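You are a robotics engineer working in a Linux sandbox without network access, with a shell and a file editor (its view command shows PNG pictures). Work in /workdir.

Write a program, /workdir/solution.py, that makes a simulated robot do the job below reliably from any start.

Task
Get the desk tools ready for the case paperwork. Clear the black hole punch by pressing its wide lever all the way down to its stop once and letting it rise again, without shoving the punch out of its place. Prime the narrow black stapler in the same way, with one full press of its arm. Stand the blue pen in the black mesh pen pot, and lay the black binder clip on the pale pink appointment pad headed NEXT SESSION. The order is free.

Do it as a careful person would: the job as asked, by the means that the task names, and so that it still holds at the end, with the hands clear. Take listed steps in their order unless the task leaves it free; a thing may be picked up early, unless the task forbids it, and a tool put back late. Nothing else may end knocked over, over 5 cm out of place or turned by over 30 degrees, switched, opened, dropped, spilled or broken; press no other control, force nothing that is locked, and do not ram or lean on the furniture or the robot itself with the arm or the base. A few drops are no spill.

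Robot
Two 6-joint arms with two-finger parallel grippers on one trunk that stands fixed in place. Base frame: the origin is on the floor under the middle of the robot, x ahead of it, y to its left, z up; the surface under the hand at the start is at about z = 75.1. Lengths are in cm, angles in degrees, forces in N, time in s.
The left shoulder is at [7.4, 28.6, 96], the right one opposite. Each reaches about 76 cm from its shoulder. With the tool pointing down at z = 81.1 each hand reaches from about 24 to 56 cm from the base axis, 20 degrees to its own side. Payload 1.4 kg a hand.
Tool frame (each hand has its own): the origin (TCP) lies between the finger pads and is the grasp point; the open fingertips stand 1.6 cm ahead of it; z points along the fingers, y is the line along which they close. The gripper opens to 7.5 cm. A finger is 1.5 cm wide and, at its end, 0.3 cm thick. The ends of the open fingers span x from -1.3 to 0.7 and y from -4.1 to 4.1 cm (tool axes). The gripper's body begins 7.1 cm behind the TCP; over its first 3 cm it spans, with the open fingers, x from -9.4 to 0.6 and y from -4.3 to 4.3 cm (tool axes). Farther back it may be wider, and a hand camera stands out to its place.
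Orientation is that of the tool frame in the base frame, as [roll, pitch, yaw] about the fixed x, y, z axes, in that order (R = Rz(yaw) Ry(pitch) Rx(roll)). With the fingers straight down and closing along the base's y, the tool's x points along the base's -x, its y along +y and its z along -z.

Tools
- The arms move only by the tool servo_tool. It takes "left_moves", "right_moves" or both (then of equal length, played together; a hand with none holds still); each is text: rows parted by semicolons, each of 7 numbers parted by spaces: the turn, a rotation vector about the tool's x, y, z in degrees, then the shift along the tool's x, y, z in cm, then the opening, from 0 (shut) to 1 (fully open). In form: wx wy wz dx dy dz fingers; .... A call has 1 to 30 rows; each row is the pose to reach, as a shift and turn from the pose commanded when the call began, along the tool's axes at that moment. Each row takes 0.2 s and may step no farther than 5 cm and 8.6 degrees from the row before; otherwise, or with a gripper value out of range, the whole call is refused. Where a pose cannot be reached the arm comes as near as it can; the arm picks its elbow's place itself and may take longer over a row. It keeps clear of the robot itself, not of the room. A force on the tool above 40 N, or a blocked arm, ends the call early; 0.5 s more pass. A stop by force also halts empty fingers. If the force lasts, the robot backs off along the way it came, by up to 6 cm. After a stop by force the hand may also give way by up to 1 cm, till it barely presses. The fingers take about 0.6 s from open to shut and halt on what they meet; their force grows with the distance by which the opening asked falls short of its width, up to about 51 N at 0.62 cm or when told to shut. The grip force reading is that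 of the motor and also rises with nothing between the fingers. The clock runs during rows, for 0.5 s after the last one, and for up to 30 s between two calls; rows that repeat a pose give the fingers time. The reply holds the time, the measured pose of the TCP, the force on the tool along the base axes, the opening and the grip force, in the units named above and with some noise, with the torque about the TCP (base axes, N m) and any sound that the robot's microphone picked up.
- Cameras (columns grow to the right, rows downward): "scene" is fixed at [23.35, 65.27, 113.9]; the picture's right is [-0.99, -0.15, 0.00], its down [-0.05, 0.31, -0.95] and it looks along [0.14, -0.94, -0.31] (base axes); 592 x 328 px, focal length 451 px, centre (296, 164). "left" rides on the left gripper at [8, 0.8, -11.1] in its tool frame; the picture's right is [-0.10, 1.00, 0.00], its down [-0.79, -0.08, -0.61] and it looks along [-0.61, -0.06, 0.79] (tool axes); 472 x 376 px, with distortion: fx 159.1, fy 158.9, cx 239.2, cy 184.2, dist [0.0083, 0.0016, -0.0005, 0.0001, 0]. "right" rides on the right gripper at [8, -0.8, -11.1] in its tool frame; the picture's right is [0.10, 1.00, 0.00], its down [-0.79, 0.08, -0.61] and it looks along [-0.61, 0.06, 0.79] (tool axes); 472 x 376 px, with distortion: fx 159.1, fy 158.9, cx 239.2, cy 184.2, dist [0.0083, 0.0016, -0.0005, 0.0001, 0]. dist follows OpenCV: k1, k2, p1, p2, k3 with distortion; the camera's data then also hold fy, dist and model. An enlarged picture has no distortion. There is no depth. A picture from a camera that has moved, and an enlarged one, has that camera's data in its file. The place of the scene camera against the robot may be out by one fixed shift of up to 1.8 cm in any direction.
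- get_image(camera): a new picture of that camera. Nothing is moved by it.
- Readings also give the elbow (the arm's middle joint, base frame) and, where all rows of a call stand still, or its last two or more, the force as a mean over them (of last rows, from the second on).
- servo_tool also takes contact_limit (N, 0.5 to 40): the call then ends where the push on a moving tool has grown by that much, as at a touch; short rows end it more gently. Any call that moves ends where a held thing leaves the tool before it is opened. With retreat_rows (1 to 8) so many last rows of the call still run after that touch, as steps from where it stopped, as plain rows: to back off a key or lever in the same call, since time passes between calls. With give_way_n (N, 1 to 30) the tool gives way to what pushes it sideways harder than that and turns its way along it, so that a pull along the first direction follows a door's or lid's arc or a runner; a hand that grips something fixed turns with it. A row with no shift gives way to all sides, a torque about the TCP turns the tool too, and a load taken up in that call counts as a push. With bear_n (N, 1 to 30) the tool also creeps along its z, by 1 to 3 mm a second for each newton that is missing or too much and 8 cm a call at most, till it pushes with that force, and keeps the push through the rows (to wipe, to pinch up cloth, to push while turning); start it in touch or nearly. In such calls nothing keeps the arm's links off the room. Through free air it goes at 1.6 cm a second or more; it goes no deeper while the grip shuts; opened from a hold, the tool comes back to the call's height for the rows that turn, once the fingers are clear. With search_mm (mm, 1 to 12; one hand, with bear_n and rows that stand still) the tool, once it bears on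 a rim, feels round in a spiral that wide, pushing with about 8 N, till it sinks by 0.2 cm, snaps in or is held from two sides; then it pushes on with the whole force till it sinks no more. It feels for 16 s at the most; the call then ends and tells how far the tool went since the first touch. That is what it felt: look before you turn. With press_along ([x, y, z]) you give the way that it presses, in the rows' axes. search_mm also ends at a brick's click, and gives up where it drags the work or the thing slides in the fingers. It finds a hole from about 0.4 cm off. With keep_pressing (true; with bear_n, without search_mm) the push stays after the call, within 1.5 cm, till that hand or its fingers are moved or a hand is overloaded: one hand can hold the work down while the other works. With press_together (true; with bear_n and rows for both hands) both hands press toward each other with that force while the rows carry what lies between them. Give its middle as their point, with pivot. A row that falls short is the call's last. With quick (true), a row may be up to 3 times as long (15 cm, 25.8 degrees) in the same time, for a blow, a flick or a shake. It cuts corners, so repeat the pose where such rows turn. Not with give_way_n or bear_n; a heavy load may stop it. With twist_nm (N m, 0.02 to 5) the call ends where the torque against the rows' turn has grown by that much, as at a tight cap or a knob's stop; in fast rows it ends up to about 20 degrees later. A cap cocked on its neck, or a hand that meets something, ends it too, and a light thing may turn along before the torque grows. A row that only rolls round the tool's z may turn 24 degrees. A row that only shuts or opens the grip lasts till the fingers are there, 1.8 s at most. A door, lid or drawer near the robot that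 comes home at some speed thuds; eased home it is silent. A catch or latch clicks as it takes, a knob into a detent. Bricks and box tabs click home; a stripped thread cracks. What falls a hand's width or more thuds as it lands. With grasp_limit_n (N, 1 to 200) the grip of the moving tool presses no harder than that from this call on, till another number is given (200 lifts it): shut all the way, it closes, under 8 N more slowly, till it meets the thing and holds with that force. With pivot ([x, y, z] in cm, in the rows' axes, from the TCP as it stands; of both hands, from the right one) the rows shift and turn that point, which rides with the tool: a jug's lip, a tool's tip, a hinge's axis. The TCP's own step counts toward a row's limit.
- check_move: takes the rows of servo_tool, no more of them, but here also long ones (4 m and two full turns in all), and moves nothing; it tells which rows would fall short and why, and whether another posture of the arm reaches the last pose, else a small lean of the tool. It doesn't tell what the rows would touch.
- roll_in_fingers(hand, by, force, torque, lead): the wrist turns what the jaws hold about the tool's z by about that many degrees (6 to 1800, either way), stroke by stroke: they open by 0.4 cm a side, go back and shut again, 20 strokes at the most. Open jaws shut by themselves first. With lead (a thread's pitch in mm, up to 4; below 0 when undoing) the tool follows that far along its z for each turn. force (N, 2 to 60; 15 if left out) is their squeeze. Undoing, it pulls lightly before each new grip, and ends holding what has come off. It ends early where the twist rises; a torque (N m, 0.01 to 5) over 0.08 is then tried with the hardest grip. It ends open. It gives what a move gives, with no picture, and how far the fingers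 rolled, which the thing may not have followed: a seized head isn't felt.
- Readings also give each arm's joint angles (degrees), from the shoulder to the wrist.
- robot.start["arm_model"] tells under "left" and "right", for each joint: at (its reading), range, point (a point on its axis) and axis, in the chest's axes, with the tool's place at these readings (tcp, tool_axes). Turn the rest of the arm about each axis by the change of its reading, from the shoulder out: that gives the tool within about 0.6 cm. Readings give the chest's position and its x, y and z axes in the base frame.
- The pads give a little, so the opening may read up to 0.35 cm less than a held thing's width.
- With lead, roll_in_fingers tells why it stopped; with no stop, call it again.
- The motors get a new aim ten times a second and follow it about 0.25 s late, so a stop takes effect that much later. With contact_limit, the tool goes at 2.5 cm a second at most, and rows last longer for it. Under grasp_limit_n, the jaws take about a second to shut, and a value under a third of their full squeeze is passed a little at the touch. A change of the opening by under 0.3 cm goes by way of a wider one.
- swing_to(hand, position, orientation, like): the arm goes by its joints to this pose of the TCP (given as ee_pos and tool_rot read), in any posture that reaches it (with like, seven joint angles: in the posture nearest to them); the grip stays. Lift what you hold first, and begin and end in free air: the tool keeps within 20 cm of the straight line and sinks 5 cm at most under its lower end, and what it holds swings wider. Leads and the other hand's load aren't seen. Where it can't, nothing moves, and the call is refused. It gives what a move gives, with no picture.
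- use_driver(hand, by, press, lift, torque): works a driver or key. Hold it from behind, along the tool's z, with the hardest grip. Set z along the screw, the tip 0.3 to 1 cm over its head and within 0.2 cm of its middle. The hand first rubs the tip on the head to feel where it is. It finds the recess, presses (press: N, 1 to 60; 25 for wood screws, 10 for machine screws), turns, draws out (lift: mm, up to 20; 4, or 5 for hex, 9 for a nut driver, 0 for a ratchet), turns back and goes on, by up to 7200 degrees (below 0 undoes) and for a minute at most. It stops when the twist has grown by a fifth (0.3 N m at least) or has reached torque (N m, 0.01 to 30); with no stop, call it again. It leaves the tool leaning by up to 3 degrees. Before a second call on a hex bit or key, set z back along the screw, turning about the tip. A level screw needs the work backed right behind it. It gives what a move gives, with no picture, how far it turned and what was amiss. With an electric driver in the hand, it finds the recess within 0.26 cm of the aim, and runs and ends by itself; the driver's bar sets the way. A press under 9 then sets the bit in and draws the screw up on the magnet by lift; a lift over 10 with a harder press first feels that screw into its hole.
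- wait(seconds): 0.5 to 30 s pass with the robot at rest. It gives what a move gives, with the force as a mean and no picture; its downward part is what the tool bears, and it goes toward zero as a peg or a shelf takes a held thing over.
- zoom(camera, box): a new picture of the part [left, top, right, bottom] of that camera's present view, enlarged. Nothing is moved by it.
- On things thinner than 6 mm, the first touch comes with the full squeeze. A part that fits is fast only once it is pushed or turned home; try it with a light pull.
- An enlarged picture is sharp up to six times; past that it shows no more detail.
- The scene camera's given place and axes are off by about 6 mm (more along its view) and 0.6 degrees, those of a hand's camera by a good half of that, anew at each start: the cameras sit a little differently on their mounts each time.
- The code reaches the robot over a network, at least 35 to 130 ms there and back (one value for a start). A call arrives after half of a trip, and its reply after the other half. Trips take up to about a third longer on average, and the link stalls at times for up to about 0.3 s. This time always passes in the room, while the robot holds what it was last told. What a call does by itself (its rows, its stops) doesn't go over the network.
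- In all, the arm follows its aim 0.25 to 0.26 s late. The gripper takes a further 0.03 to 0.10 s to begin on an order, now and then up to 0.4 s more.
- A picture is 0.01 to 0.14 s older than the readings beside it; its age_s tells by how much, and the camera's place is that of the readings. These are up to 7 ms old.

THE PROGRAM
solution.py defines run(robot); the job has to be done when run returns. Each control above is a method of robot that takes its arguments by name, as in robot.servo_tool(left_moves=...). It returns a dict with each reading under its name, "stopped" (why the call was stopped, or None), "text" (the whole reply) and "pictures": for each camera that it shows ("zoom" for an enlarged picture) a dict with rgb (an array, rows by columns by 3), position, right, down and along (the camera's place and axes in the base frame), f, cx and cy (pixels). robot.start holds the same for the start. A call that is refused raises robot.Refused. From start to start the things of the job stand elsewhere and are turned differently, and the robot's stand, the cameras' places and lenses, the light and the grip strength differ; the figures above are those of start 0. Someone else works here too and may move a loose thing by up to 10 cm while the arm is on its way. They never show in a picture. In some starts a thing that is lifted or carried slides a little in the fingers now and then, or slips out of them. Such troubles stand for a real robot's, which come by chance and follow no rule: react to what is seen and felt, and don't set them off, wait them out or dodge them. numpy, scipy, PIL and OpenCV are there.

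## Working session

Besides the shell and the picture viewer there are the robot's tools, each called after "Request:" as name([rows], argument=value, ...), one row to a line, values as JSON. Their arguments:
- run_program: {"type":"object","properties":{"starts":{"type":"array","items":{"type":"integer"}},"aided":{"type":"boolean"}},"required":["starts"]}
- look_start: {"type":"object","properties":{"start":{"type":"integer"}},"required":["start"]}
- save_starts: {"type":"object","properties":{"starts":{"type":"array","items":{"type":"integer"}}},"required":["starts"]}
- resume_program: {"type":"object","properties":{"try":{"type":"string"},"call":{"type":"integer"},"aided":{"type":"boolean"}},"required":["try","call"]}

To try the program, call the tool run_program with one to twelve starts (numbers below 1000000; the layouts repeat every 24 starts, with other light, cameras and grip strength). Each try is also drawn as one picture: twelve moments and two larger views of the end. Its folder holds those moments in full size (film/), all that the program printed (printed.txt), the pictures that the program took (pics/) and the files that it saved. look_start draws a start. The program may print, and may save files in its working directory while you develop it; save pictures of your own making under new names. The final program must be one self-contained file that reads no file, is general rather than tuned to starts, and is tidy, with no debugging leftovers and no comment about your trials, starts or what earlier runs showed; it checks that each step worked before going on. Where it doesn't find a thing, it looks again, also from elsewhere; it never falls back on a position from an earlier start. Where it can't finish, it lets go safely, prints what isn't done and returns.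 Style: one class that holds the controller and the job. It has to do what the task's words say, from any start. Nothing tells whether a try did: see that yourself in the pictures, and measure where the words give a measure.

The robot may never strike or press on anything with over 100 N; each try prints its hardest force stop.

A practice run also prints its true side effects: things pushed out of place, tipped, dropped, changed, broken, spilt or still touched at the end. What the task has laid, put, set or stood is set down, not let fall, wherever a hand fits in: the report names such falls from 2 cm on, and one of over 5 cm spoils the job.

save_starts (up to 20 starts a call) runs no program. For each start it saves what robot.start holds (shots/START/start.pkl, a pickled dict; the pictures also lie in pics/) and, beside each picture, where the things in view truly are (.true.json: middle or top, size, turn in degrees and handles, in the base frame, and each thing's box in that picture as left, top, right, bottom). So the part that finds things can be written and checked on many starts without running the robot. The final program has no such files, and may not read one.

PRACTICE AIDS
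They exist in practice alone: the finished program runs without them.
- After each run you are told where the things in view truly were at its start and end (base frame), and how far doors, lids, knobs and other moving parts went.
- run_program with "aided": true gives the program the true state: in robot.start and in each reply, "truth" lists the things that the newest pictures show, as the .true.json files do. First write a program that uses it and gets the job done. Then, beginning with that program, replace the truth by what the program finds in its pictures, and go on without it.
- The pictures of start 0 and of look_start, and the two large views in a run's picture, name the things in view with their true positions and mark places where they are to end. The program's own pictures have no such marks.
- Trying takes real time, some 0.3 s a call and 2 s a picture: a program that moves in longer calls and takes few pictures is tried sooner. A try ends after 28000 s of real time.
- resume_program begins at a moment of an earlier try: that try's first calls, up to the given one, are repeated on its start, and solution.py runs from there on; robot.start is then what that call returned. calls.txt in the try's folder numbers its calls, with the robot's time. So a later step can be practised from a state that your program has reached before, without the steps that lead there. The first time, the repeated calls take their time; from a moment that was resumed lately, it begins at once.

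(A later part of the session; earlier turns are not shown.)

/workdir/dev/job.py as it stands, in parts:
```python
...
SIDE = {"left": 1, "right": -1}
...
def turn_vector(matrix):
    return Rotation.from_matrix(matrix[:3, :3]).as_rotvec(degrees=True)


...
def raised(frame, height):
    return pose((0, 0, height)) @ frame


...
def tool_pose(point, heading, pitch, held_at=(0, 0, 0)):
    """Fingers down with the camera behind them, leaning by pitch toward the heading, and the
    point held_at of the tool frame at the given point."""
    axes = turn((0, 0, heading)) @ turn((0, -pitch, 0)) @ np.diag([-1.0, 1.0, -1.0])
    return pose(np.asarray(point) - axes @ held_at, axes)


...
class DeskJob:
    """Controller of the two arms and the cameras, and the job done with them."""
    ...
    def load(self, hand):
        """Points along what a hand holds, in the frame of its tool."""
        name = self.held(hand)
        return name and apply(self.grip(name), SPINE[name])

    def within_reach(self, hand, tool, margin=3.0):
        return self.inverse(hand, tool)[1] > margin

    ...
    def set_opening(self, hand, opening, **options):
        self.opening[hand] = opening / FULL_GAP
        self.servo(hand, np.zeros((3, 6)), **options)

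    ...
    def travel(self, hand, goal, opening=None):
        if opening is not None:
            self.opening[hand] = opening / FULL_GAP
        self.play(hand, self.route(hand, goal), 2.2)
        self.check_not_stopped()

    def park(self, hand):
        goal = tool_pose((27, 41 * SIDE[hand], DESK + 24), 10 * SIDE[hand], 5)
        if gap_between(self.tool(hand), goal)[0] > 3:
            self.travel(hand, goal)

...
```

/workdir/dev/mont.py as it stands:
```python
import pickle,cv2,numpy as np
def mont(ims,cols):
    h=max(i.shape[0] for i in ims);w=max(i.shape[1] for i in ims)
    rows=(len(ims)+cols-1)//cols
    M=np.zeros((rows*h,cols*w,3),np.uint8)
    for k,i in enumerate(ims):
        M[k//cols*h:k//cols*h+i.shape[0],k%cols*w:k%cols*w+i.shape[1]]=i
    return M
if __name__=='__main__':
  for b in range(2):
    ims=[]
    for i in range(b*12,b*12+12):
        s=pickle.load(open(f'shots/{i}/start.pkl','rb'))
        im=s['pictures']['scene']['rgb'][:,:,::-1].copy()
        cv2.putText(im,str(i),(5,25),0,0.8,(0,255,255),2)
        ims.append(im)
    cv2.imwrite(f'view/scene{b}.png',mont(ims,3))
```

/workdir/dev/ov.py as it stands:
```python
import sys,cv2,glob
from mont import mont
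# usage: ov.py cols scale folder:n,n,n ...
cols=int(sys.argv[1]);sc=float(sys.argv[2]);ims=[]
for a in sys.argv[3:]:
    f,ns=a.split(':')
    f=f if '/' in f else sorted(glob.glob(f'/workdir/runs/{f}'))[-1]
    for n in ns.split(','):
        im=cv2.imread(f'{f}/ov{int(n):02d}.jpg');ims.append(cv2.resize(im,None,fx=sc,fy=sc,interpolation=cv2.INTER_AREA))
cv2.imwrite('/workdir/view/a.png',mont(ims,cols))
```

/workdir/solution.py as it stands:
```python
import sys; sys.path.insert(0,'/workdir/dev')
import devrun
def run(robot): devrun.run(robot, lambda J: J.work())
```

```bash
cd /workdir/dev; python summ.py 013 1100
```

```text
72(L0): sta:r p10 [7 81.45/18] pun:r p10 [12 82.14/22] cli:r p-0 (3.91/-1N) !!Trouble: the right hand met something on its way down. RECOVER @85 cli:r p-10 (0.18/4N) cli>:r p10 (-0.06/2N) pen:l p0 l-9 (0.7/2N) pen>:l p71 pen>:l p74 (0.02/2N) cpu13
74(L2): sta:r p10 [8 81.08/22] pun:r p10 [12 81.97/22] cli:r p-5 FIND clip@79 cli:r p10 (-0.08/2N) cli>:r p10 (-0.11/2N) pen:r p0 l-9 (1.09/3N) pen>:r p60 pen>:r p73 pen>:r p74 (-0.11/2N) cpu22
76(L4): sta:r p10 [8 81.38/20] pun:r p10 [12 82.11/19] cli:r p20 (0.35/3N) cli>:r p30 !!c87 t126.9 right n24 at [ 58.82 -10.06  84.63] read [60.47, -8.91, 85.41] F [14.1, 5.2, -1.3] gap 3.16 stopped !!Trouble: a move was stopped: stopped in row 23 (right hand): the force on the tool passed its limit at 40 N (t RECOVER @87 cli>:r p30 !!c89 t128.9 right n8 at [ 57.18 -10.54  83.48] read [58.88, -9.38, 84.11] F [2.4, 1.6, -0.4] gap 3.16 stopped i !!Trouble: a move was stopped: stopped in row 3 (right hand): the force on the tool passed its limit at 40 N (th RECOVER @89 !!c90 t130.3 right n2 at [ 56.14 -10.88  83.01] read [57.86, -9.71, 83.55] F [-5.5, -1.7, -1.6] gap 3.16 stopped !!Trouble: a move was stopped: stopped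 in row 2 (right hand): the force on the tool passed its limit at 40 N (th RECOVER @90 cli>:r p30 !!c92 t132.7 right n8 at [ 56.77 -11.13  83.35] read [58.49, -9.96, 83.92] F [6.5, 2.2, -0.6] gap 3.16 stopped i !!Trouble: a move was stopped: stopped in row 4 (right hand): the force on the tool passed its limit at 40 N (th RECOVER @92 cli>:r p35 !!c94 t134.8 right n12 at [ 55.32 -11
80(L8): sta:r p10 [8 81.31/16] pun:r p10 [13 82.10/20] cli:r p5 FIND clip@74 cli:r p-5 FIND clip@84 cli:r p-5 FIND clip@96 cli:r p-0 FIND clip@108 cli:r p-0 FIND clip@122 !!Trouble: the clip is not found where it should be. RECOVER @131 cli:r p-0 FIND clip@134 cli:r p-0 FIND clip@146 cli:r p-0 FIND clip@158 cli:r p-0 FIND clip@170 cli:r p-0 FIND clip@182 !!Trouble: the clip is not found where it should be. RECOVER @191 cli:r p-5 l-12 FIND clip@194 cli:r p-5 l-12 FIND clip@207 cli:r p-5 l-12 FIND clip@219 cli:r p-5 l-12 FIND clip@231 cli:r p-5 l-12 FIND clip@244 !!Trouble: the clip is not found where it should be. RECOVER @253 cli:r p-0 FIND clip@257 cli:r p-0 FIND clip@270 cli:r p-0 FIND clip@282 cli:r p-0 FIND clip@294 cli:r p-0 FIND clip@306 !!Trouble: the clip is not found where it should be. RECOVER @315 cli:r p-5 l-12 FIND clip@318 cli:r p-5 l-12 FIND clip@330 cli:r p-5 l-12 FIND clip@342 cli:r p-5 l-12 FIND clip@356 cli:r p-5 l-12 FIND clip@369 !!Trouble: the clip is not found where it should be. RECOVER @379 cli:r p-0 FIND clip@382 cli:r p-0 FIND clip@394 cli:r p-0 FIND clip@406 cli:r
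82(L10): sta:r p10 [8 81.14/19] pun:r p10 [12 82.04/21] cli:r p5 l-12 (0.43/5N) cli>:r p5 (0.47/5N) pen:l p-20 FIND pen@102 pen:l p-20 (0.48/4N) pen>:l p60 pen>:l p59 (0./2N) cpu17
83(L11): sta:r p10 [8 81.44/16] pun:r p10 [12 82.16/18] cli:r p25 (0.08/2N) cli>:r p35 (0./2N) pen:l p10 (0.44/2N) pen>:l p70 pen>:l p87 (-0.17/3N) cpu13
85(L13): sta:r p10 [9 80.98/15] pun:r p10 [13 81.96/19] cli:l p-0 (0.05/1N) SET_ASIDE left@87 (-0.15/3N) cli:r p35 FIND clip@101 cli:r p30 FIND clip@119 cli:r p40 (0.06/3N) cli>:r p45 (-0.08/2N) cli:r p45 (-0.11/2N) cli>:r p50 (-0.03/2N) ??pic44 pad 0.85 [9.2 14.3 48] !!Trouble: no hand can take the clip to the pad. RECOVER @181 FIND clip@182 !!Trouble: no hand can take the clip to the pad. RECOVER @185 FIND clip@185 !!Trouble: no hand can take the clip to the pad. RECOVER @188 FIND clip@188 !!Trouble: no hand can take the clip to the pad. RECOVER @191 FIND clip@191 !!Trouble: no hand can take the clip to the pad. RECOVER @194 FIND clip@194 !!Trouble: no hand can take the clip to the pad. pen:l p-20 l9 (0.81/5N) pen>:l p61 pen>:l p63 (0.1/2N) !!Not done: laying the binder clip on the pad. cpu38
87(L15): sta:r p10 [8 81.59/12] pun:l p15 [12 82.05/15] cli:l p25 (-0.02/2N) SET_ASIDE left@78 (-0.1/2N) cli:r p20 (0.06/2N) cli>:r p35 (0.09/2N) pen:l p-20 (0.75/2N) pen>:l p61 !!Trouble: the left hand is held up. RECOVER @129 pen>:l p61 pen>:l p60 (-0.09/2N) cpu21
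```

```bash
cd /workdir; awk '/> pick clip/{p=1} p' runs/013_start76/log.txt | head -14 | cut -c1-330; python - <<'EOF'
import pickle
s,l=pickle.load(open('runs/013_start76/log.pkl','rb'))
print(l[86][2]['text'][:900])
EOF
```

```text
> pick clip c68
  plan_pick clip right [39.07  9.03 77.13] heading 40 pitch 20 lean 0 [50. 55. 71. 34. 93. 10.] 0.8s True
  pic26 c72 right f477: clip 0.68 [-2.0 0.5 -2]
  pic27 c77 right f454: clip 0.58 [-1.8 0.8 -3]
77.38/3   lower c84 off [0.03 0.07 0.35] F [-0.7, 0.4, 3.1]
  gap 3.16 grip [ 0.45 -0.    1.97] angle 20 est [37.7   8.79 81.73] true [38.9, 8.5, 81.3] 2
> lay_clip c86
  release_pose clip right [61.48 -9.65 78.34] heading 20 pitch 30 lean 0 [20. 66. 50. 34. 90.  0.] 0.0s True
   c87 t126.9 right n24 at [ 58.82 -10.06  84.63] read [60.47, -8.91, 85.41] F [14.1, 5.2, -1.3] gap 3.16 stopped in row 23 (right hand): the force on the tool passed its limit at 40 N (the readings are from after the stop); the commanded pose is now the measured one
Trouble: a move was stopped: stopped in row 23 (right hand): the force on the tool passed its limit at 40 N (the readings are from after the stop); the commanded pose is now the measured one.
> recover c87
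> clip_is_home c88
> lay_clip c88
  release_pose clip right [61.39 -9.48 78.34] heading 35 pitch 30 lean 0 [ 19.  67.  48.  36.  82. -14.] 0.0s True
clock: 126.9
left_ee_pos: [27.9, 41.82, 99.03]
left_tool_rot: [178.4, 9.0, -169.9]
left_ft_force: [0.0, -0.2, -0.1]
left_ft_torque: [0.02, 0.0, 0.0]
left_finger_gap: 7.5
left_grip_force: 0.2
left_joint angles: [-26.3, -4.3, 0.0, 105.5, 69.7, 89.0, -15.9]
left_elbow: [5.98, 30.0, 122.29]
right_ee_pos: [60.47, -8.91, 85.41]
right_tool_rot: [177.5, 26.5, -160.8]
right_ft_force: [14.1, 5.2, -1.3]
right_ft_torque: [-0.04, 0.11, -0.03]
right_finger_gap: 3.16
right_grip_force: 21.9
right_joint angles: [20.6, 68.6, 0.0, 27.7, 57.1, 88.1, 1.2]
right_elbow: [30.92, -20.69, 105.6]
right joints allow a turn about the tool's z of: [120.0, -120.0]
chest position: [-0.01, -0.01, 95.98]
chest axes: [[1.0, 0.0, 0.0], [0.0, 1.0, 0.0], [0.0, 0.0, 1.0]]
stops so far: 1, the hardest at 40 N
stopped in row 23 (right hand): the force on the tool passed its limit at 40 N (the readings are from after the stop); 
```

View /workdir/runs/013_start76/film.png

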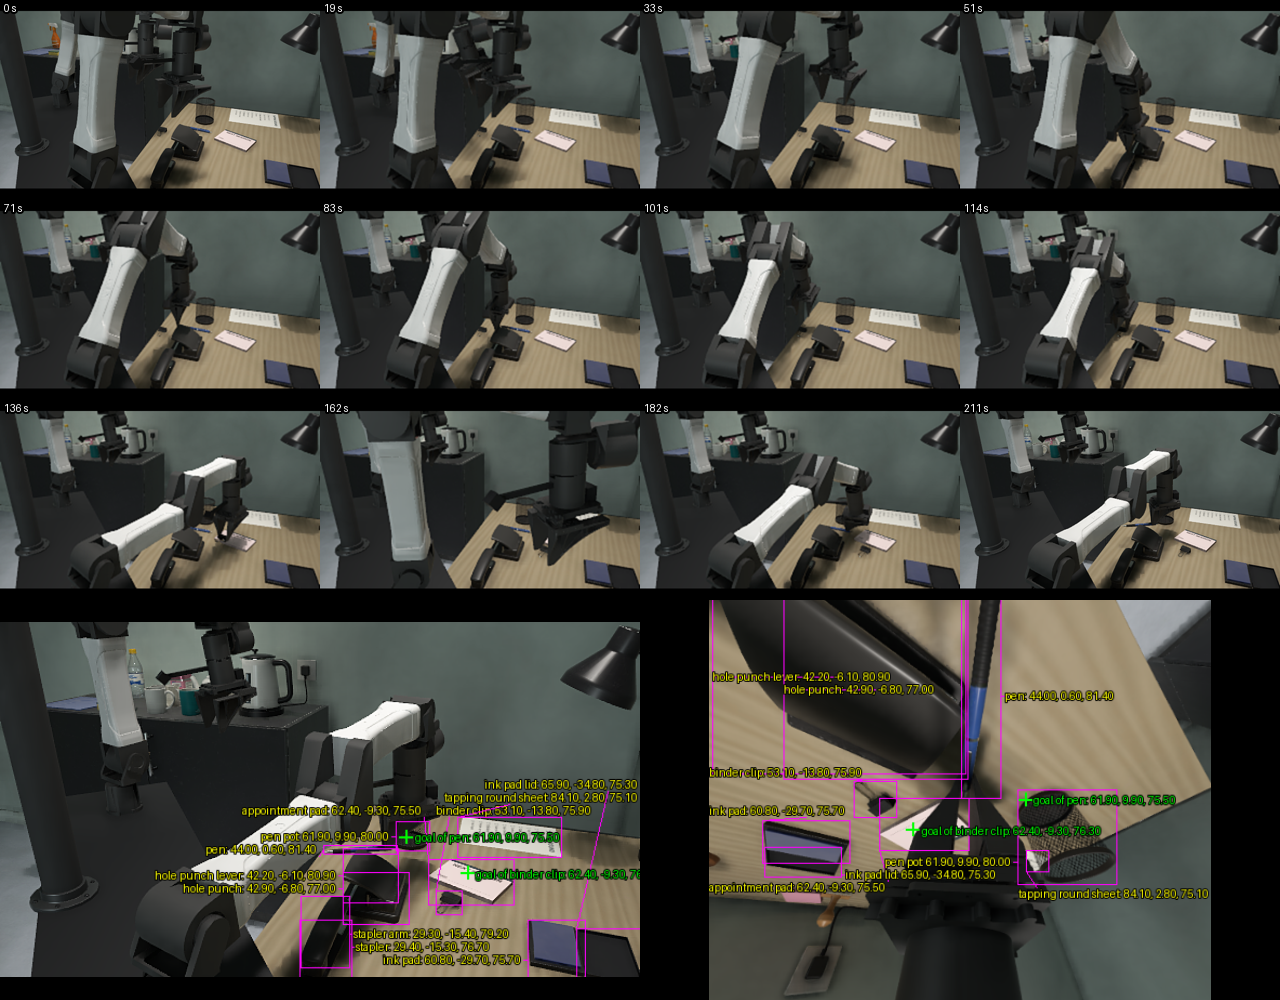

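```bash
cd /workdir; awk '/> pick clip/{exit} {print}' runs/013_start76/log.txt | cut -c1-190; tail -3 runs/013_start76/log.txt; python - <<'EOF'
import pickle,glob,numpy as np
s,l=pickle.load(open('runs/013_start76/log.pkl','rb'))
print([ (i+1,r['right_joint angles'][3]) for i,(n,k,r) in enumerate(l) if r.get('stopped')])
D=[]
for f in glob.glob('runs/01[123]*/log.pkl'):
    s,l=pickle.load(open(f,'rb'))
    for n,k,r in l:
        for h in('left','right'):
            if n=='servo_tool' and h+'_moves' in k: D.append((r[h+'_joint angles'][3],np.hypot(*r[h+'_ft_force'][:2]),bool(r['stopped'])))
D=np.array(D)
for a in range(20,70,5):
    m=(D[:,0]>=a)&(D[:,0]<a+5)
    if m.any(): print(a,m.sum(),'F med %.1f max %.1f'%(np.median(D[m,1]),D[m,1].max()),'stops',D[m,2].sum())
EOF
```

```text
> survey left c0
  pic0 c1 left f530: left(x) 0.48
  pic1 c2 left f159: 
  pic2 c3 left f468: stapler 0.92 [-0.3 -0.4 -1]
  pic3 c4 left f637: pot 0.88 [-2.5 0.0 0]
  pic4 c5 left f637: pen 0.93 [-2.2 -0.3 -1]
  pic5 c6 left f637: clip 0.96 [-2.1 0.1 -2]
  pic6 c8 left f530: left(x) 0.49
  pic7 c9 left f159: stapler 0.98 [-1.3 0.0 1] | pot 1.00 [-1.9 0.4 0] | pen 0.90 [-1.6 -0.0 -0] | clip 1.00 [-1.7 0.1 -1]
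  pic8 c10 left f637: punch 0.96 [-1.7 0.5 1]
  pic9 c12 left f523: left 0.98
  pic10 c13 left f159: punch 0.96 [-1.9 0.1 0] | stapler 0.93 [-1.7 0.0 0] | pot 1.00 [-1.9 -0.1 0] | pen 0.83 [-1.7 -0.4 -1] | clip 1.00 [-1.7 -0.0 -2]
  pic11 c14 left f637: pad 0.82 [-1.8 -0.2 -0]
  pic12 c16 left f159: punch 0.97 [-1.7 -0.0 0] | stapler 0.97 [-1.6 -0.1 0] | pot 0.86 [-1.8 -0.1 0] | pad 1.00 [-1.7 -0.3 -0] | pen 0.83 [-1.6 -0.5 -1] | clip 1.00 [-1.6 -0.1 -2]
> survey right c17
  pic13 c18 right f508: right(x) 0.33
  pic14 c19 right f159: punch 1.00 [-1.6 0.5 0] | stapler 0.99 [-1.5 0.5 0] | clip 1.00 [-1.5 0.4 -2]
  pic15 c21 right f505: right(x) 0.31
  pic16 c22 right f159: punch 0.82 [-1.9 0.1 -1] | stapler 0.99 [-1.9 0.2 -0] | pot 0.91 [-1.7 -0.2 0] | pad 1.00 [-2.0 -0.3 -1] | pen 0.87 [-1.6 -0.4 -1]
  pic17 c24 right f502: right 0.94
  pic18 c25 right f159: punch 0.82 [-1.8 0.0 -0] | pot 0.76 [-1.7 -0.3 0] | pad 1.00 [-1.9 -0.4 -1] | pen 0.79 [-1.6 -0.5 -1] | clip 0.95 [-1.6 -0.0 -3]
  pic19 c27 right f159: punch 0.96 [-1.7 -0.0 -0] | stapler 0.98 [-1.8 0.1 -0] | pad 1.00 [-1.8 -0.3 -1] | pen 0.92 [-1.5 -0.5 -1] | clip 0.89 [-1.6 -0.0 -2]
> press stapler c27
  plan_press stapler right [ 30.22 -12.55  82.48] heading 36 pitch 10 lean 0 [ 36.  16. 123.  31.  90.   0.] 0.0s False
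  pic20 c30 right f361: stapler 1.00 [-1.8 0.0 -1]
  pic21 c32 right f240: punch 0.96 [-1.8 -0.1 -0] | stapler 1.00 [-1.7 0.1 -0] | pot 0.65 [-1.7 -0.3 0]
83.00/3 82.47/4 82.04/4 81.65/6 81.50/10 81.43/14 81.38/20 83.53/-2
  pic22 c44 right f358: stapler 0.96 [-1.8 0.1 -0]
> press punch c44
  plan_press punch right [38.5  -4.48 83.83] heading 38 pitch 10 lean 0 [38. 37. 88. 46. 90.  0.] 0.0s False
  pic23 c47 right f383: punch 0.86 [-1.7 -0.2 -2] | pad 0.99 [-1.7 -0.4 -0] | clip 0.97 [-1.7 -0.1 -2]
  pic24 c49 right f281: punch 0.89 [-1.8 -0.2 -1] | pad 0.99 [-1.7 -0.4 -1] | pen 0.90 [-1.6 -0.5 -1] | clip 0.83 [-1.7 -0.1 -2]
84.40/2 84.37/3 84.14/5 83.86/6 83.49/9 83.20/10 82.86/11 82.54/12 82.19/13 82.15/17 82.11/19 84.88/-2
  pic25 c68 right f379: punch 0.89 [-1.8 -0.2 -2] | pad 1.00 [-1.6 -0.4 -1] | clip 0.95 [-1.7 -0.1 -2]
> clip_is_home c68
left arm [ 0.28  0.47  0.83  2.38 -0.94 -0.11 -0.03 -0.06  0.54] mount [-0.17 -0.01  0.62  0.01 -0.04 -0.07]
right arm [-0.17  0.59  0.66  3.46  1.33 -0.1  -0.25 -0.1   0.54] mount [-0.09  0.12  0.27  0.08 -0.06 -0.06]
cpu 15.258078363 calls 140
[(87, 27.7), (89, 27.5), (90, 27.5), (92, 27.4), (94, 28.5), (95, 27.9), (96, 27.0), (98, 29.1), (99, 29.0), (127, 26.2), (128, 26.1), (129, 27.3), (131, 26.9), (132, 26.0), (134, 27.4), (136, 27.8), (138, 28.5), (140, 28.1)]
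20 7 F med 5.9 max 8.2 stops 0.0
25 35 F med 10.0 max 30.3 stops 18.0
30 21 F med 6.4 max 15.5 stops 0.0
35 21 F med 6.2 max 16.2 stops 0.0
40 64 F med 3.4 max 15.3 stops 0.0
45 64 F med 3.7 max 12.3 stops 0.0
50 39 F med 3.4 max 12.6 stops 0.0
55 39 F med 2.6 max 12.9 stops 0.0
60 64 F med 3.3 max 9.2 stops 0.0
65 58 F med 4.0 max 8.9 stops 0.0
```

```bash
cd /workdir; awk '/> pick clip/{p=1} p' runs/013_start72/log.txt | head -12 | cut -c1-200;  awk '/> pick clip/{p=1} p' runs/013_start80/log.txt | head -18 | cut -c1-200; python - <<'EOF'
import pickle
s,l=pickle.load(open('runs/013_start72/log.pkl','rb'))
for i in range(73,85):
    n,k,r=l[i]
    if n=='servo_tool': print(i+1,r['right_ee_pos'],r['right_tool_rot'],r['right_ft_force'],r['text'].split('stops so far')[-1][20:260].replace('\n',' '))
EOF
```

```text
> pick clip c70
  plan_pick clip right [20.6  -5.74 77.  ] heading 42 pitch -0 lean 0 [ 57.  29. 120.  31.  90.  15.] 0.4s True
  pic24 c73 right f557: clip 0.90 [0.0 0.5 0]
  pic25 c78 right f476: clip 0.83 [0.0 0.4 -0]
80.81/-1   lower c85 off [ 0.   -0.27  3.91] F [0.4, 1.0, -0.9]
Trouble: the right hand met something on its way down.
> recover c85
> clip_is_home c86
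> pick clip c86
  plan_pick clip right [20.29 -5.74 77.07] heading 42 pitch -10 lean 0 [ 56.  37. 110.  43.  88.  14.] 0.4s True
  pic26 c89 right f589: clip 0.81 [0.0 0.2 -0]
  pic27 c91 right f451: clip 0.88 [-0.0 0.2 -1]
> pick clip c67
  plan_pick clip right [25.13  0.08 77.05] heading 19 pitch 5 lean 0 [ 55.  36. 106.  33.  93.  36.] 0.3s True
  pic21 c71 right f637: clip 0.82 [-0.4 0.7 1]
  pic22 c74 right f579: 
> find clip right c74
  pic23 c75 right f159: stapler 0.96 [-0.0 0.6 0] | pad 0.83 [0.1 0.8 1]
  pic24 c79 left f159: punch 0.98 [-0.1 0.9 0] | stapler 1.00 [-0.0 0.5 1] | pot 0.98 [-0.4 1.0 0] | pen 0.99 [-0.5 0.8 1]
  pic25 c80 left f638: clip 0.99 [-0.3 0.6 1]
  plan_pick clip right [17.97 -6.22 77.04] heading 23 pitch -5 lean 0 [ 56.  29. 122.  33.  87.  33.] 0.2s True
  pic26 c84 right f637: 
> find clip right c84
  pic27 c85 right f159: stapler 0.92 [-0.1 0.5 1] | pad 1.00 [0.1 0.9 1]
  pic28 c87 right f159: punch 0.98 [-0.1 0.9 1] | stapler 0.98 [-0.0 0.5 1] | pad 0.99 [0.2 0.9 1] | pen 0.93 [-0.5 0.8 1]
  pic29 c90 right f159: stapler 1.00 [-0.1 0.4 1] | pad 1.00 [0.2 1.0 1] | pen 1.00 [-0.5 0.8 1]
  pic30 c92 right f159: punch 0.99 [-0.1 0.9 1] | stapler 0.99 [-0.1 0.5 1] | pot 0.99 [-0.4 1.0 0]
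  pic31 c93 right f637: clip 0.98 [-0.1 0.5 1]
  plan_pick clip right [18.12 -6.32 77.04] heading 23 pitch -5 lean 0 [ 56.  29. 122.  33.  87.  33.] 0.2s True
  pic32 c96 right f637: 
74 [20.38, -6.75, 80.57] [179.9, -1.0, -135.7] [-0.3, -1.0, 2.6] _pos: [26.82, 40.32, 99.14] left_tool_rot: [-177.9, 4.8, -167.4] left_ft_force: [1.7, 0.0, -0.3] left_ft_torque: [0.01, -0.01, 0.04] left_finger_gap: 7.5 left_grip_force: 0.0 left_joint angles: [-26.1, -3.2, 0.0, 104.5, 74.5, 86.8, -13.4] l
75 [20.37, -6.75, 80.58] [179.9, -1.0, -135.7] [0.2, -0.6, 1.4] _pos: [26.82, 40.32, 99.14] left_tool_rot: [-177.9, 4.8, -167.4] left_ft_force: [0.8, 0.0, -0.3] left_ft_torque: [0.02, -0.02, 0.06] left_finger_gap: 7.5 left_grip_force: 0.0 left_joint angles: [-26.1, -3.2, 0.0, 104.5, 74.5, 86.8, -13.4] l
76 [20.37, -6.75, 80.57] [179.9, -1.0, -135.7] [0.7, -1.0, 1.6] _pos: [26.82, 40.32, 99.14] left_tool_rot: [-177.9, 4.8, -167.4] left_ft_force: [1.4, 0.6, -0.1] left_ft_torque: [0.05, 0.02, 0.06] left_finger_gap: 7.5 left_grip_force: 0.0 left_joint angles: [-26.1, -3.2, 0.0, 104.5, 74.5, 86.8, -13.4] le
77 [20.36, -6.76, 80.57] [179.9, -1.0, -135.7] [-0.2, -0.9, 0.9] _pos: [26.82, 40.32, 99.14] left_tool_rot: [-177.9, 4.8, -167.4] left_ft_force: [1.3, 0.3, -0.9] left_ft_torque: [0.05, -0.02, 0.0] left_finger_gap: 7.5 left_grip_force: 0.0 left_joint angles: [-26.1, -3.2, 0.0, 104.5, 74.5, 86.8, -13.4] le
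79 [20.37, -6.74, 80.45] [-180.0, -1.1, -135.7] [-0.6, -0.1, 1.3] _pos: [26.82, 40.32, 99.14] left_tool_rot: [-177.9, 4.8, -167.4] left_ft_force: [1.4, 0.3, 0.6] left_ft_torque: [0.01, -0.01, 0.06] left_finger_gap: 7.5 left_grip_force: 0.0 left_joint angles: [-26.1, -3.2, 0.0, 104.5, 74.5, 86.8, -13.4] le
80 [20.37, -6.74, 80.45] [-180.0, -1.1, -135.7] [-0.5, -1.2, 1.9] _pos: [26.82, 40.32, 99.14] left_tool_rot: [-177.9, 4.8, -167.4] left_ft_force: [0.5, -0.1, 0.2] left_ft_torque: [0.04, -0.01, 0.04] left_finger_gap: 7.5 left_grip_force: 0.1 left_joint angles: [-26.1, -3.2, 0.0, 104.5, 74.5, 86.8, -13.4] l
81 [20.36, -6.74, 80.45] [-180.0, -1.1, -135.7] [-0.6, -0.4, 0.8] _pos: [26.82, 40.32, 99.14] left_tool_rot: [-177.9, 4.8, -167.4] left_ft_force: [0.8, 0.5, 0.0] left_ft_torque: [0.03, 0.02, 0.01] left_finger_gap: 7.5 left_grip_force: 0.1 left_joint angles: [-26.1, -3.2, 0.0, 104.5, 74.5, 86.8, -13.4] lef
82 [20.36, -6.75, 80.44] [-180.0, -1.1, -135.7] [0.2, -0.8, 1.4] _pos: [26.82, 40.32, 99.14] left_tool_rot: [-177.9, 4.8, -167.4] left_ft_force: [0.8, -0.1, -0.3] left_ft_torque: [0.07, -0.01, 0.01] left_finger_gap: 7.5 left_grip_force: 0.0 left_joint angles: [-26.1, -3.2, 0.0, 104.5, 74.5, 86.8, -13.4] 
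83 [20.36, -6.75, 80.44] [-180.0, -1.1, -135.7] [0.9, -0.1, 1.7] _pos: [26.82, 40.32, 99.14] left_tool_rot: [-177.9, 4.8, -167.4] left_ft_force: [0.9, -0.1, 0.8] left_ft_torque: [0.04, 0.01, 0.06] left_finger_gap: 7.5 left_grip_force: 0.0 left_joint angles: [-26.1, -3.2, 0.0, 104.5, 74.5, 86.8, -13.4] le
84 [20.35, -6.75, 80.44] [-180.0, -1.1, -135.7] [0.7, 0.6, 2.0] _pos: [26.82, 40.32, 99.14] left_tool_rot: [-177.9, 4.8, -167.4] left_ft_force: [1.1, -0.3, -0.6] left_ft_torque: [0.04, -0.01, 0.03] left_finger_gap: 7.5 left_grip_force: 0.0 left_joint angles: [-26.1, -3.2, 0.0, 104.5, 74.5, 86.8, -13.4] 
85 [20.2, -7.03, 80.52] [-179.9, -1.8, -135.7] [0.4, 1.0, -0.9] _pos: [26.82, 40.32, 99.12] left_tool_rot: [-177.9, 4.8, -167.4] left_ft_force: [1.5, 1.2, 0.0] left_ft_torque: [0.04, -0.01, 0.0] left_finger_gap: 7.5 left_grip_force: 0.0 left_joint angles: [-26.1, -3.2, 0.0, 104.5, 74.5, 86.8, -13.4] lef
```

```bash
cd /workdir; python - <<'EOF'
import pickle
s,l=pickle.load(open('runs/013_start72/log.pkl','rb'))
for i in (73,79,83):
    n,k,r=l[i];print(i+1,repr(r['text'].split('chest axes')[-1][55:500]),{a:b for a,b in r.items() if not a.startswith(('left','right','chest','text','truth'))})
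EOF
cd dev; python ov.py 3 0.5 '../runs/013_start80:26,27,31' '../runs/013_start76:26,27' '../runs/013_start85:44'
```

```text
74 '' {'stopped': None, 'clock': 101.0, 'pictures': {}}
80 '' {'stopped': None, 'clock': 106.1, 'pictures': {}}
84 '' {'stopped': None, 'clock': 110.0, 'pictures': {}}
```

View /workdir/view/a.png

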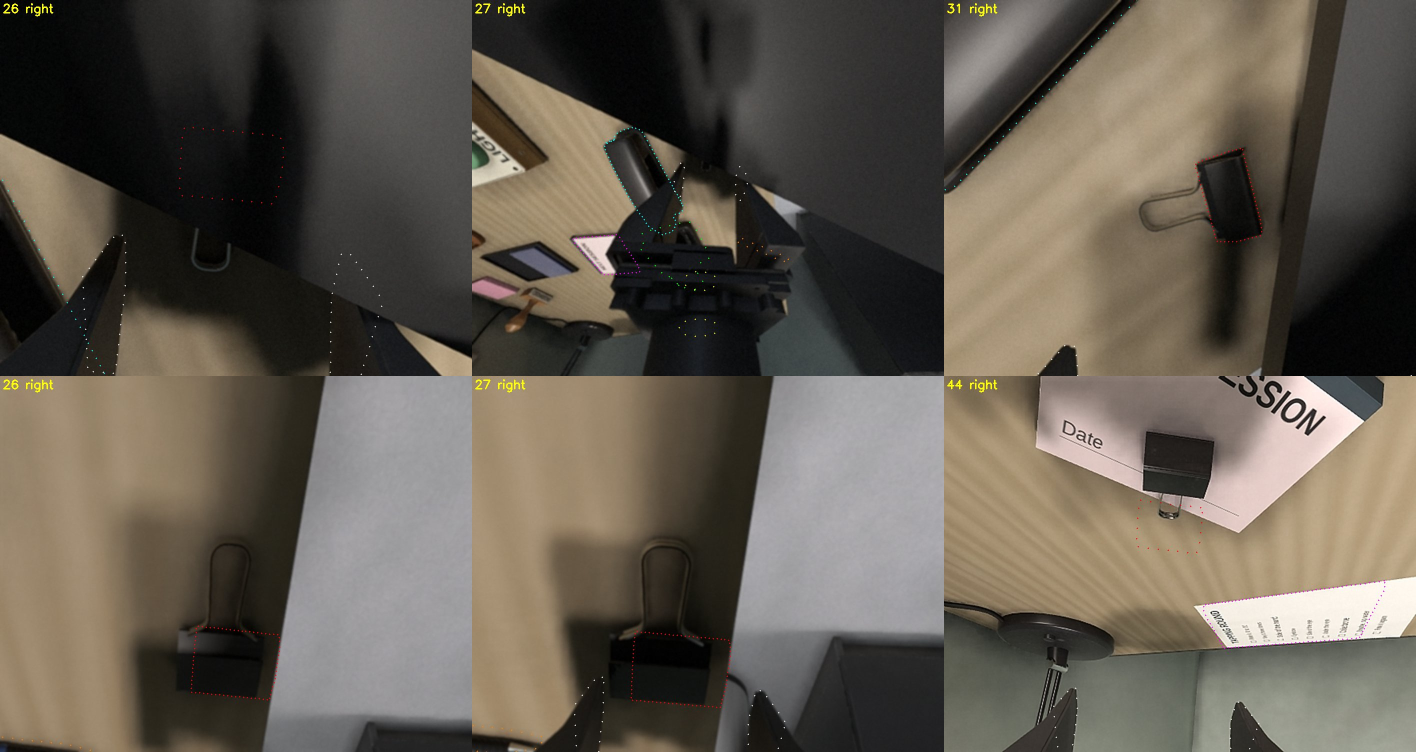

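```bash
cd /workdir; awk '/> set_aside/{p=1} p' runs/013_start85/log.txt | sed -E 's/ \| (punch|stapler|pot|pen) [01]\.[0-9]+ \[[^]]*\]/+/g' | head -58 | cut -c1-170; echo; awk '/> stand_pen/{p=1} p' runs/013_start87/log.txt | head -14 | cut -c1-170
```

```text
> set_aside left True c87
  lower c92 off [-0.03  0.04 -0.15] F [1.7, -2.0, 2.9]
> clip_is_home c94
> pick clip c94
  plan_pick clip right [42.73  4.43 77.08] heading 28 pitch 35 lean 0 [ 45.  44.  97.   5. 100.  14.] 0.9s True
  pic26 c101 right f633: 
> find clip right c101
  pic27 c102 right f159: punch 0.99 [0.2 0.6 -0] | pad 0.92 [1.1 0.4 0]+
  pic28 c106 left f159: punch 0.97 [0.3 0.4 -0]+ | pad 1.00 [1.1 0.4 0]+
  pic29 c109 left f159: punch 0.99 [0.2 0.4 0]++
  pic30 c111 left f159: punch 0.85 [0.2 0.4 -0]++
  pic31 c112 left f597: clip 0.91 [0.1 0.5 -0]
  plan_pick clip right [42.32  5.21 77.11] heading 28 pitch 30 lean 0 [46. 47. 89. 15. 99. 16.] 0.8s True
  pic32 c117 right f637: clip 0.95 [0.2 0.5 0]
  pic33 c119 right f621: 
> find clip right c119
  pic34 c120 right f159: punch 0.92 [0.2 0.4 0]+
  pic35 c121 right f293: clip 0.97 [0.3 0.2 1]
  plan_pick clip right [37.51 -3.15 77.04] heading 29 pitch 40 lean 0 [ 43.  30. 129. -18.  99.  11.] 1.1s True
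  pic36 c127 right f627: clip 0.98 [0.2 0.2 0]
  pic37 c132 right f606: clip 0.93 [0.2 0.3 -0]
  lower c136 off [-0.01 -0.06  0.06] F [-0.4, -1.0, 2.8]
  gap 3.13 grip [0.26 0.   2.27] angle 40 est [39.56 -2.14 82.74] true [39.4, -2.5, 82.7] 1
> lay_clip c138
  release_pose clip right [ 70.02 -15.13  77.89] heading 13 pitch 45 lean 0 [13. 73. 45. 18. 90. -0.] 0.0s True
  pic38 c144 right f313: pad 0.99 [0.8 0.4 0]
  lower c148 off [-0.09 -0.13 -0.08] F [-4.8, -2.2, 2.1]
> clip_is_home c150
  pic39 c152 right f637: pad 0.97 [2.5 0.8 -1] | clip 0.98 [1.9 1.0 0]
  pic40 c153 right f637: clip 0.98 [0.1 0.5 0]
> pick clip c153
  plan_pick clip right [ 69.24 -15.1   77.89] heading 13 pitch 45 lean 0 [13. 70. 50. 15. 90. -0.] 0.1s True
  pic41 c159 right f632: clip 0.92 [0.3 0.3 1]
  pic42 c162 right f592: pad(x) 0.29 [3.0 0.9 -1] | clip 0.96 [0.2 0.3 3]
  lower c168 off [-0.01 -0.1  -0.11] F [-1.5, 0.4, 2.3]
  gap 3.13 grip [0.39 0.   2.23] angle 45 est [ 71.65 -14.9   81.88] true [71.4, -15.2, 81.9] 3
> lay_clip c170
  release_pose clip right [ 71.95 -14.65  77.83] heading 13 pitch 50 lean 0 [13. 75. 42. 12. 90. -0.] 0.0s True
  pic43 c173 right f274: pad 0.53 [2.9 0.6 1]
  lower c176 off [-0.07 -0.09 -0.03] F [-6.5, -1.8, 2.1]
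> clip_is_home c178
  pic44 c180 right f317: pad 0.85 [9.2 14.3 48] | clip(x) 0.13 [0.4 0.3 1]
  pic45 c181 right f608: clip 0.98 [-0.5 0.1 0]
> pick clip c181
Trouble: no hand can take the clip to the pad.
> recover c181
> find clip c182
  pic46 c184 right f159: pot 0.97 [0.2 0.6 0]+
  pic47 c185 right f637: clip 1.00 [1.6 1.0 1]
> clip_is_home c185
> pick clip c185
Trouble: no hand can take the clip to the pad.
> recover c185
> find clip c185
  pic48 c187 right f159: pot 0.98 [0.2 0.6 0]+
  pic49 c188 right f637: clip 1.00 [1.5 0.9 1]
> clip_is_home c188
> pick clip c188

> stand_pen c125
  release_pose pen left [67.84  8.84 88.41] heading -19 pitch 61 lean 0 [19. 52. 71. -4. 90. -0.] 0.0s True
Trouble: the left hand is held up.
> recover c129
> pen_is_home c130
> stand_pen c130
  release_pose pen left [67.84  8.84 88.41] heading -19 pitch 61 lean 0 [19. 52. 71. -4. 90. -0.] 0.0s True
  pic31 c134 right f637: pot 0.80 [0.1 0.4 0]
> look_at_held_pen left right scene c134
  votes left 4.9 n845
  votes right 3.2 n845
  votes scene 2.3 n845
  pic32 c137 left f159: pen 0.97
  pic33 c137 right f440: pen 1.00 | pot 0.93 [0.2 0.2 0]
```

```bash
cd /workdir/dev; python ov.py 3 0.5 '../runs/013_start85:38,39,40,43,26,33'; python - <<'EOF'
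import pickle
s,l=pickle.load(open('../runs/013_start87/log.pkl','rb'))
for i in range(123,133):
    n,k,r=l[i]
    if n=='servo_tool':
        h='left' if 'left_moves' in k else 'right'
        print(i+1,h,k[h+'_moves'].count(';')+1,r['clock'],r[h+'_ee_pos'],r[h+'_tool_rot'],r[h+'_joint angles'],r[h+'_ft_force'],k[h+'_moves'].split(';')[-1])
print(l[128][2]['text'][-400:])
EOF
```

```text
124 left 11 213.1 [59.17, 24.29, 82.48] [-176.5, -19.1, 62.6] [16.5, 68.7, 0.0, 38.4, 72.8, 109.4, -100.3] [1.5, -0.9, -2.7]  -0.058 -0.159 0.023 2.637 -0.161 -7.432 0.000
126 left 30 214.9 [58.68, 24.5, 88.13] [-175.3, -18.8, 62.0] [16.4, 70.7, 0.0, 21.5, 88.7, 109.4, -100.7] [7.7, -2.6, -2.2]  -34.726 -60.703 -99.590 -3.612 13.669 -20.337 0.000
127 left 1 215.7 [59.21, 24.36, 88.87] [-177.3, -19.2, 62.6] [16.4, 70.1, 0.0, 21.0, 87.9, 109.4, -100.7] [7.3, -2.2, -0.2] 0.000 0.000 0.000 -0.000 0.000 0.000 0.000
128 left 30 217.3 [59.28, 23.85, 89.68] [179.8, -17.5, 65.5] [16.4, 69.3, 0.0, 20.2, 87.8, 107.3, -98.6] [5.5, -0.9, -1.0]  -24.104 -42.507 -70.621 -4.209 10.019 -10.034 0.000
129 left 14 220.6 [55.7, 19.31, 86.25] [167.6, 3.2, 92.8] [17.2, 48.8, 0.0, 62.7, 55.7, 91.2, -69.8] [-3.5, 1.3, -2.0]  -10.198 -17.600 -29.323 -6.150 -0.632 0.423 0.000
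130 left 11 223.4 [56.09, 19.16, 94.81] [166.5, 3.6, 92.7] [17.2, 49.6, 0.0, 42.1, 74.4, 91.2, -69.8] [-0.5, 0.4, -1.6]  0.034 -0.166 0.024 -0.454 1.772 -7.680 0.000
131 left 20 228.1 [67.97, 8.86, 101.1] [-174.5, 58.3, 167.2] [18.5, 51.0, 0.0, 41.8, 28.7, 89.3, 3.0] [-0.3, 1.4, 1.1]  -23.101 -40.204 -68.120 -11.340 12.018 -1.387 0.000
132 left 5 229.6 [67.94, 8.57, 100.0] [-174.1, 57.6, 167.3] [18.7, 51.5, 0.0, 43.0, 27.7, 89.2, 3.2] [-0.3, 1.0, 1.9]  0.070 1.140 0.074 1.202 -0.128 0.797 0.000
133 right 26 235.5 [44.77, -4.7, 105.15] [-179.8, 44.1, -145.9] [33.0, 12.6, 0.0, 82.7, 40.5, 89.4, -0.8] [-3.6, -2.3, -2.3]  -18.187 -35.612 -39.350 -13.200 39.443 -3.446 1.000
_rot: [179.6, 7.1, 171.2]
right_ft_force: [1.1, 0.1, 1.2]
right_ft_torque: [-0.03, 0.02, 0.0]
right_finger_gap: 7.5
right_grip_force: 0.0
right_joint angles: [-27.4, -4.8, 0.0, 104.7, 73.5, 87.3, -18.4]
right_elbow: [5.8, -29.91, 122.28]
left joints allow a turn about the tool's z of: [40.0, -190.0]
chest position: [0.01, -0.0, 95.98]
chest axes: [[1.0, 0.0, 0.0], [0.0, 1.0, 0.0], [0.0, 0.0, 1.0]]
```

View /workdir/view/a.png

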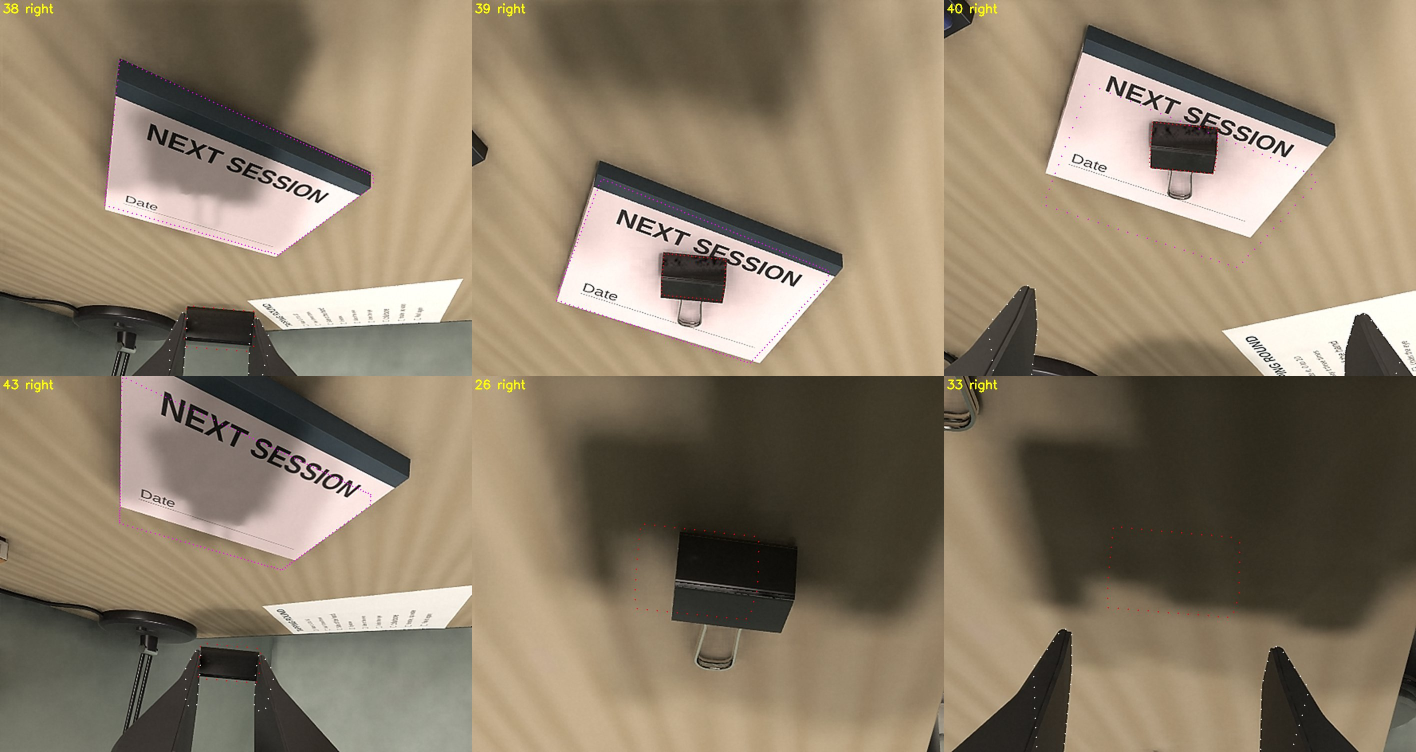

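```bash
cd /workdir; ls dev runs/010_start2; head -c 900 runs/010_start2/printed.txt; grep -l check_move dev/*.py
```

```text
dev:
__pycache__
build.sh
calib.pkl
calib.py
devrun.py
errfit.py
exp1.py
job.py
kin.py
models.py
mont.py
ov.py
plans.sh
rows0.pkl
rows12.pkl
sol_dev.py
summ.py
t1.py
t10.py
t11.py
t2.py
t20.py
t21.py
t22.py
t23.py
t24.py
t25.py
t3.py
t4.py
t5.py
t6.py
t7.py
t8.py
t9.py
vis.py

runs/010_start2:
calls.txt
film
film.png
pics
printed.txt
solution.py
42 0 19.3 ort by 0.7 cm and 0.0  sphere 20 [15.7  0.1 82. ] 0.1 0.1
42 -10 18.8 ort by 0.5 cm and 0.0  sphere 20 [15.9  0.7 82. ] 0.1 0.3
42 10 23.6 ort by 0.8 cm and 0.0  sphere 86 [15.7 -9.5 87.1] 1.8 0.3
-10 0 17.2 ort by 0.7 cm and 0.0  sphere 52 [15.8 -7.5 82. ] 0.1 0.2
-10 10 26.2 ort by 0.6 cm and 0.0  sphere 87 [16.1 -1.7 87.1] 1.8 0.4
-10 20 29.4 ort by 0.6 cm and 0.0  sphere 87 [17.7 -1.4 85.2] 1.8 0.4
-50 0 19.9 ort by 0.7 cm and 0.0  sphere 52 [15.9 -5.6 82. ] 0.1 0.3
-50 15 23.6 ort by 0.7 cm and 0.0  sphere 87 [16.1  5.1 86.2] 1.8 -0.5
-90 0 20.9 ort by 0.5 cm and 0.0  sphere 52 [16.2 -2.4 82. ] 0.1 0.6
-138 0 26.2 ort by 0.3 cm and 0.0  sphere 57 [16.6 -6.2 82.5] 0.1 1.0
-138 20 24.1 ort by 0.6 cm and 0.0  sphere 57 [16.3 -4.5 85.3] 0.1 0.7
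-138 40 20.9 ort by 0.8 cm and 0.0  sphere 51 [16.2 -2.2 85. ] 0.1 0.6
-170 0 25.7 ort by 0.8 cm and 0.0  sphere 57 [15.8 -0.6 82.5] 0
```

```bash
cd /workdir; cat runs/010_start2/solution.py | head -40; python - <<'EOF'
import pickle
s,l=pickle.load(open('runs/013_start72/log.pkl','rb'))
for i in range(70,85):
    n,k,r=l[i]
    if n=='servo_tool': print(i+1,r['right_joint angles'],k['right_moves'].split(';')[-1],k['right_moves'].count(';')+1,r['clock'],repr(r['text'].split('chest axes')[1][55:]))
EOF
```

```text
import sys; sys.path.insert(0,'/workdir/dev')
from job import *
import re
def run(robot):
    J=DeskJob(robot)
    J.park('right');J.set_opening('left',4.8)
    def first_bad(hand,poses):
        o=J.read_pose[hand];rows=[]
        for p in poses:
            s=np.linalg.inv(o)@p;rows.append(' '.join('%.3f'%v for v in (*turn_vector(s),*s[:3,3],0.64)))
        t=robot.check_move(**{hand+'_moves':';'.join(rows)})['text']
        m=re.search(r'\(row (\d+): (.*?)degrees',t)
        return (int(m.group(1))-1,m.group(2)[-22:]) if m else (None,t[:30])
    for hd,p in ((42,0),(42,-10),(42,10),(-10,0),(-10,10),(-10,20),(-50,0),(-50,15),(-90,0),(-138,0),(-138,20),(-138,40),(-170,0)):
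        xs=np.arange(31,16,-0.53)
        P=[tool_pose((x,-3,77),hd,p) for x in xs]
        i,t=first_bad('left',[raised(P[0],10)]+P)
        if i:
            c,r=J.spheres('left',P[i-1],4.8);d=J.box_distance('beam',c)-r;k=d.argmin()
            print(hd,p,round(xs[i-1],1),t,'sphere',k,c[k].round(1),r[k],round(d[k],1))
        else: print(hd,p,i,t)
71 [55.4, 17.3, 0.0, 114.0, 48.1, 89.8, 11.3]  -0.598 10.165 -7.560 12.300 11.325 5.049 0.640 15 98.1 ''
72 [55.6, 18.5, 0.0, 114.7, 47.7, 89.9, 11.4]  0.135 1.524 0.078 0.499 0.096 0.747 0.640 2 99.1 ''
74 [56.2, 23.1, 0.0, 119.4, 38.4, 89.7, 11.9]  -0.227 0.095 -0.051 0.422 0.456 5.516 0.640 9 101.0 ''
75 [56.2, 23.1, 0.0, 119.4, 38.5, 89.7, 11.9]  -0.079 -0.079 0.124 0.081 0.129 1.374 0.640 5 102.0 ''
76 [56.2, 23.1, 0.0, 119.4, 38.5, 89.7, 11.9]  -0.079 -0.079 0.124 0.073 0.122 1.384 0.640 5 103.0 ''
77 [56.2, 23.1, 0.0, 119.4, 38.5, 89.7, 11.9]  -0.079 -0.079 0.124 0.074 0.122 1.374 0.640 5 104.0 ''
79 [56.2, 23.3, 0.0, 119.4, 38.4, 89.7, 11.9]  -0.117 -0.034 0.329 0.097 0.185 1.871 0.640 5 105.1 ''
80 [56.2, 23.3, 0.0, 119.4, 38.4, 89.7, 11.9]  -0.185 -0.186 0.404 0.096 0.103 1.755 0.640 5 106.1 ''
81 [56.2, 23.3, 0.0, 119.4, 38.4, 89.7, 11.9]  -0.185 -0.186 0.404 0.096 0.103 1.755 0.640 5 107.1 ''
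82 [56.2, 23.3, 0.0, 119.4, 38.4, 89.7, 11.9]  -0.185 -0.186 0.404 0.089 0.096 1.755 0.640 5 108.1 ''
83 [56.2, 23.3, 0.0, 119.4, 38.4, 89.7, 11.9]  -0.185 -0.186 0.404 0.023 0.108 3.846 0.640 10 109.0 ''
84 [56.2, 23.3, 0.0, 119.4, 38.4, 89.7, 12.0]  -0.185 -0.186 0.404 0.112 0.101 0.709 0.640 5 110.0 ''
85 [56.2, 23.2, 0.0, 119.4, 39.1, 89.7, 11.9]  0.000 0.000 0.000 0.013 -0.000 -0.700 0.640 3 111.2 ''
```

```bash
cd /workdir; cat > solution.py <<'EOF'
import sys; sys.path.insert(0,'/workdir/dev')
from job import *
import re,pickle
def run(robot):
    J=DeskJob(robot);out=[]
    def first_bad(hand,poses):
        o=J.read_pose[hand];rows=[]
        for p in poses:
            s=np.linalg.inv(o)@p;rows.append(' '.join('%.3f'%v for v in (*turn_vector(s),*s[:3,3],0.64)))
        t=robot.check_move(**{hand+'_moves':';'.join(rows)})['text']
        m=re.search(r'\(row (\d+): ',t)
        return (int(m.group(1))-1 if m else None),t
    J.park('left');J.set_opening('right',4.8)
    P=[tool_pose((20.37,-6.75,z),44.3,-1) for z in np.arange(88,76,-0.5)]
    print(first_bad('right',P))
    for hand in ('right','left'):
        if hand=='left': J.park('right');J.travel('left',tool_pose((30,10,98),0,0),4.8)
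        for y in (-12,-6,0,8):
          for hd in (-20,20,45,90,135):
            for p in (-10,0,10):
                h=hd*-SIDE[hand];yy=y*-SIDE[hand]
                xs=np.arange(29,15,-0.5)
                P=[tool_pose((x,yy,77),h,p) for x in xs]
                if not all(J.within_reach(hand,q,0) for q in P[:22]): continue
                i,t=first_bad(hand,[raised(P[0],10)]+P)
                out.append((hand,yy,h,p,i and xs[i-1],t))
    pickle.dump(out,open('probe.pkl','wb'))
EOF
```

```text
(no output)
```

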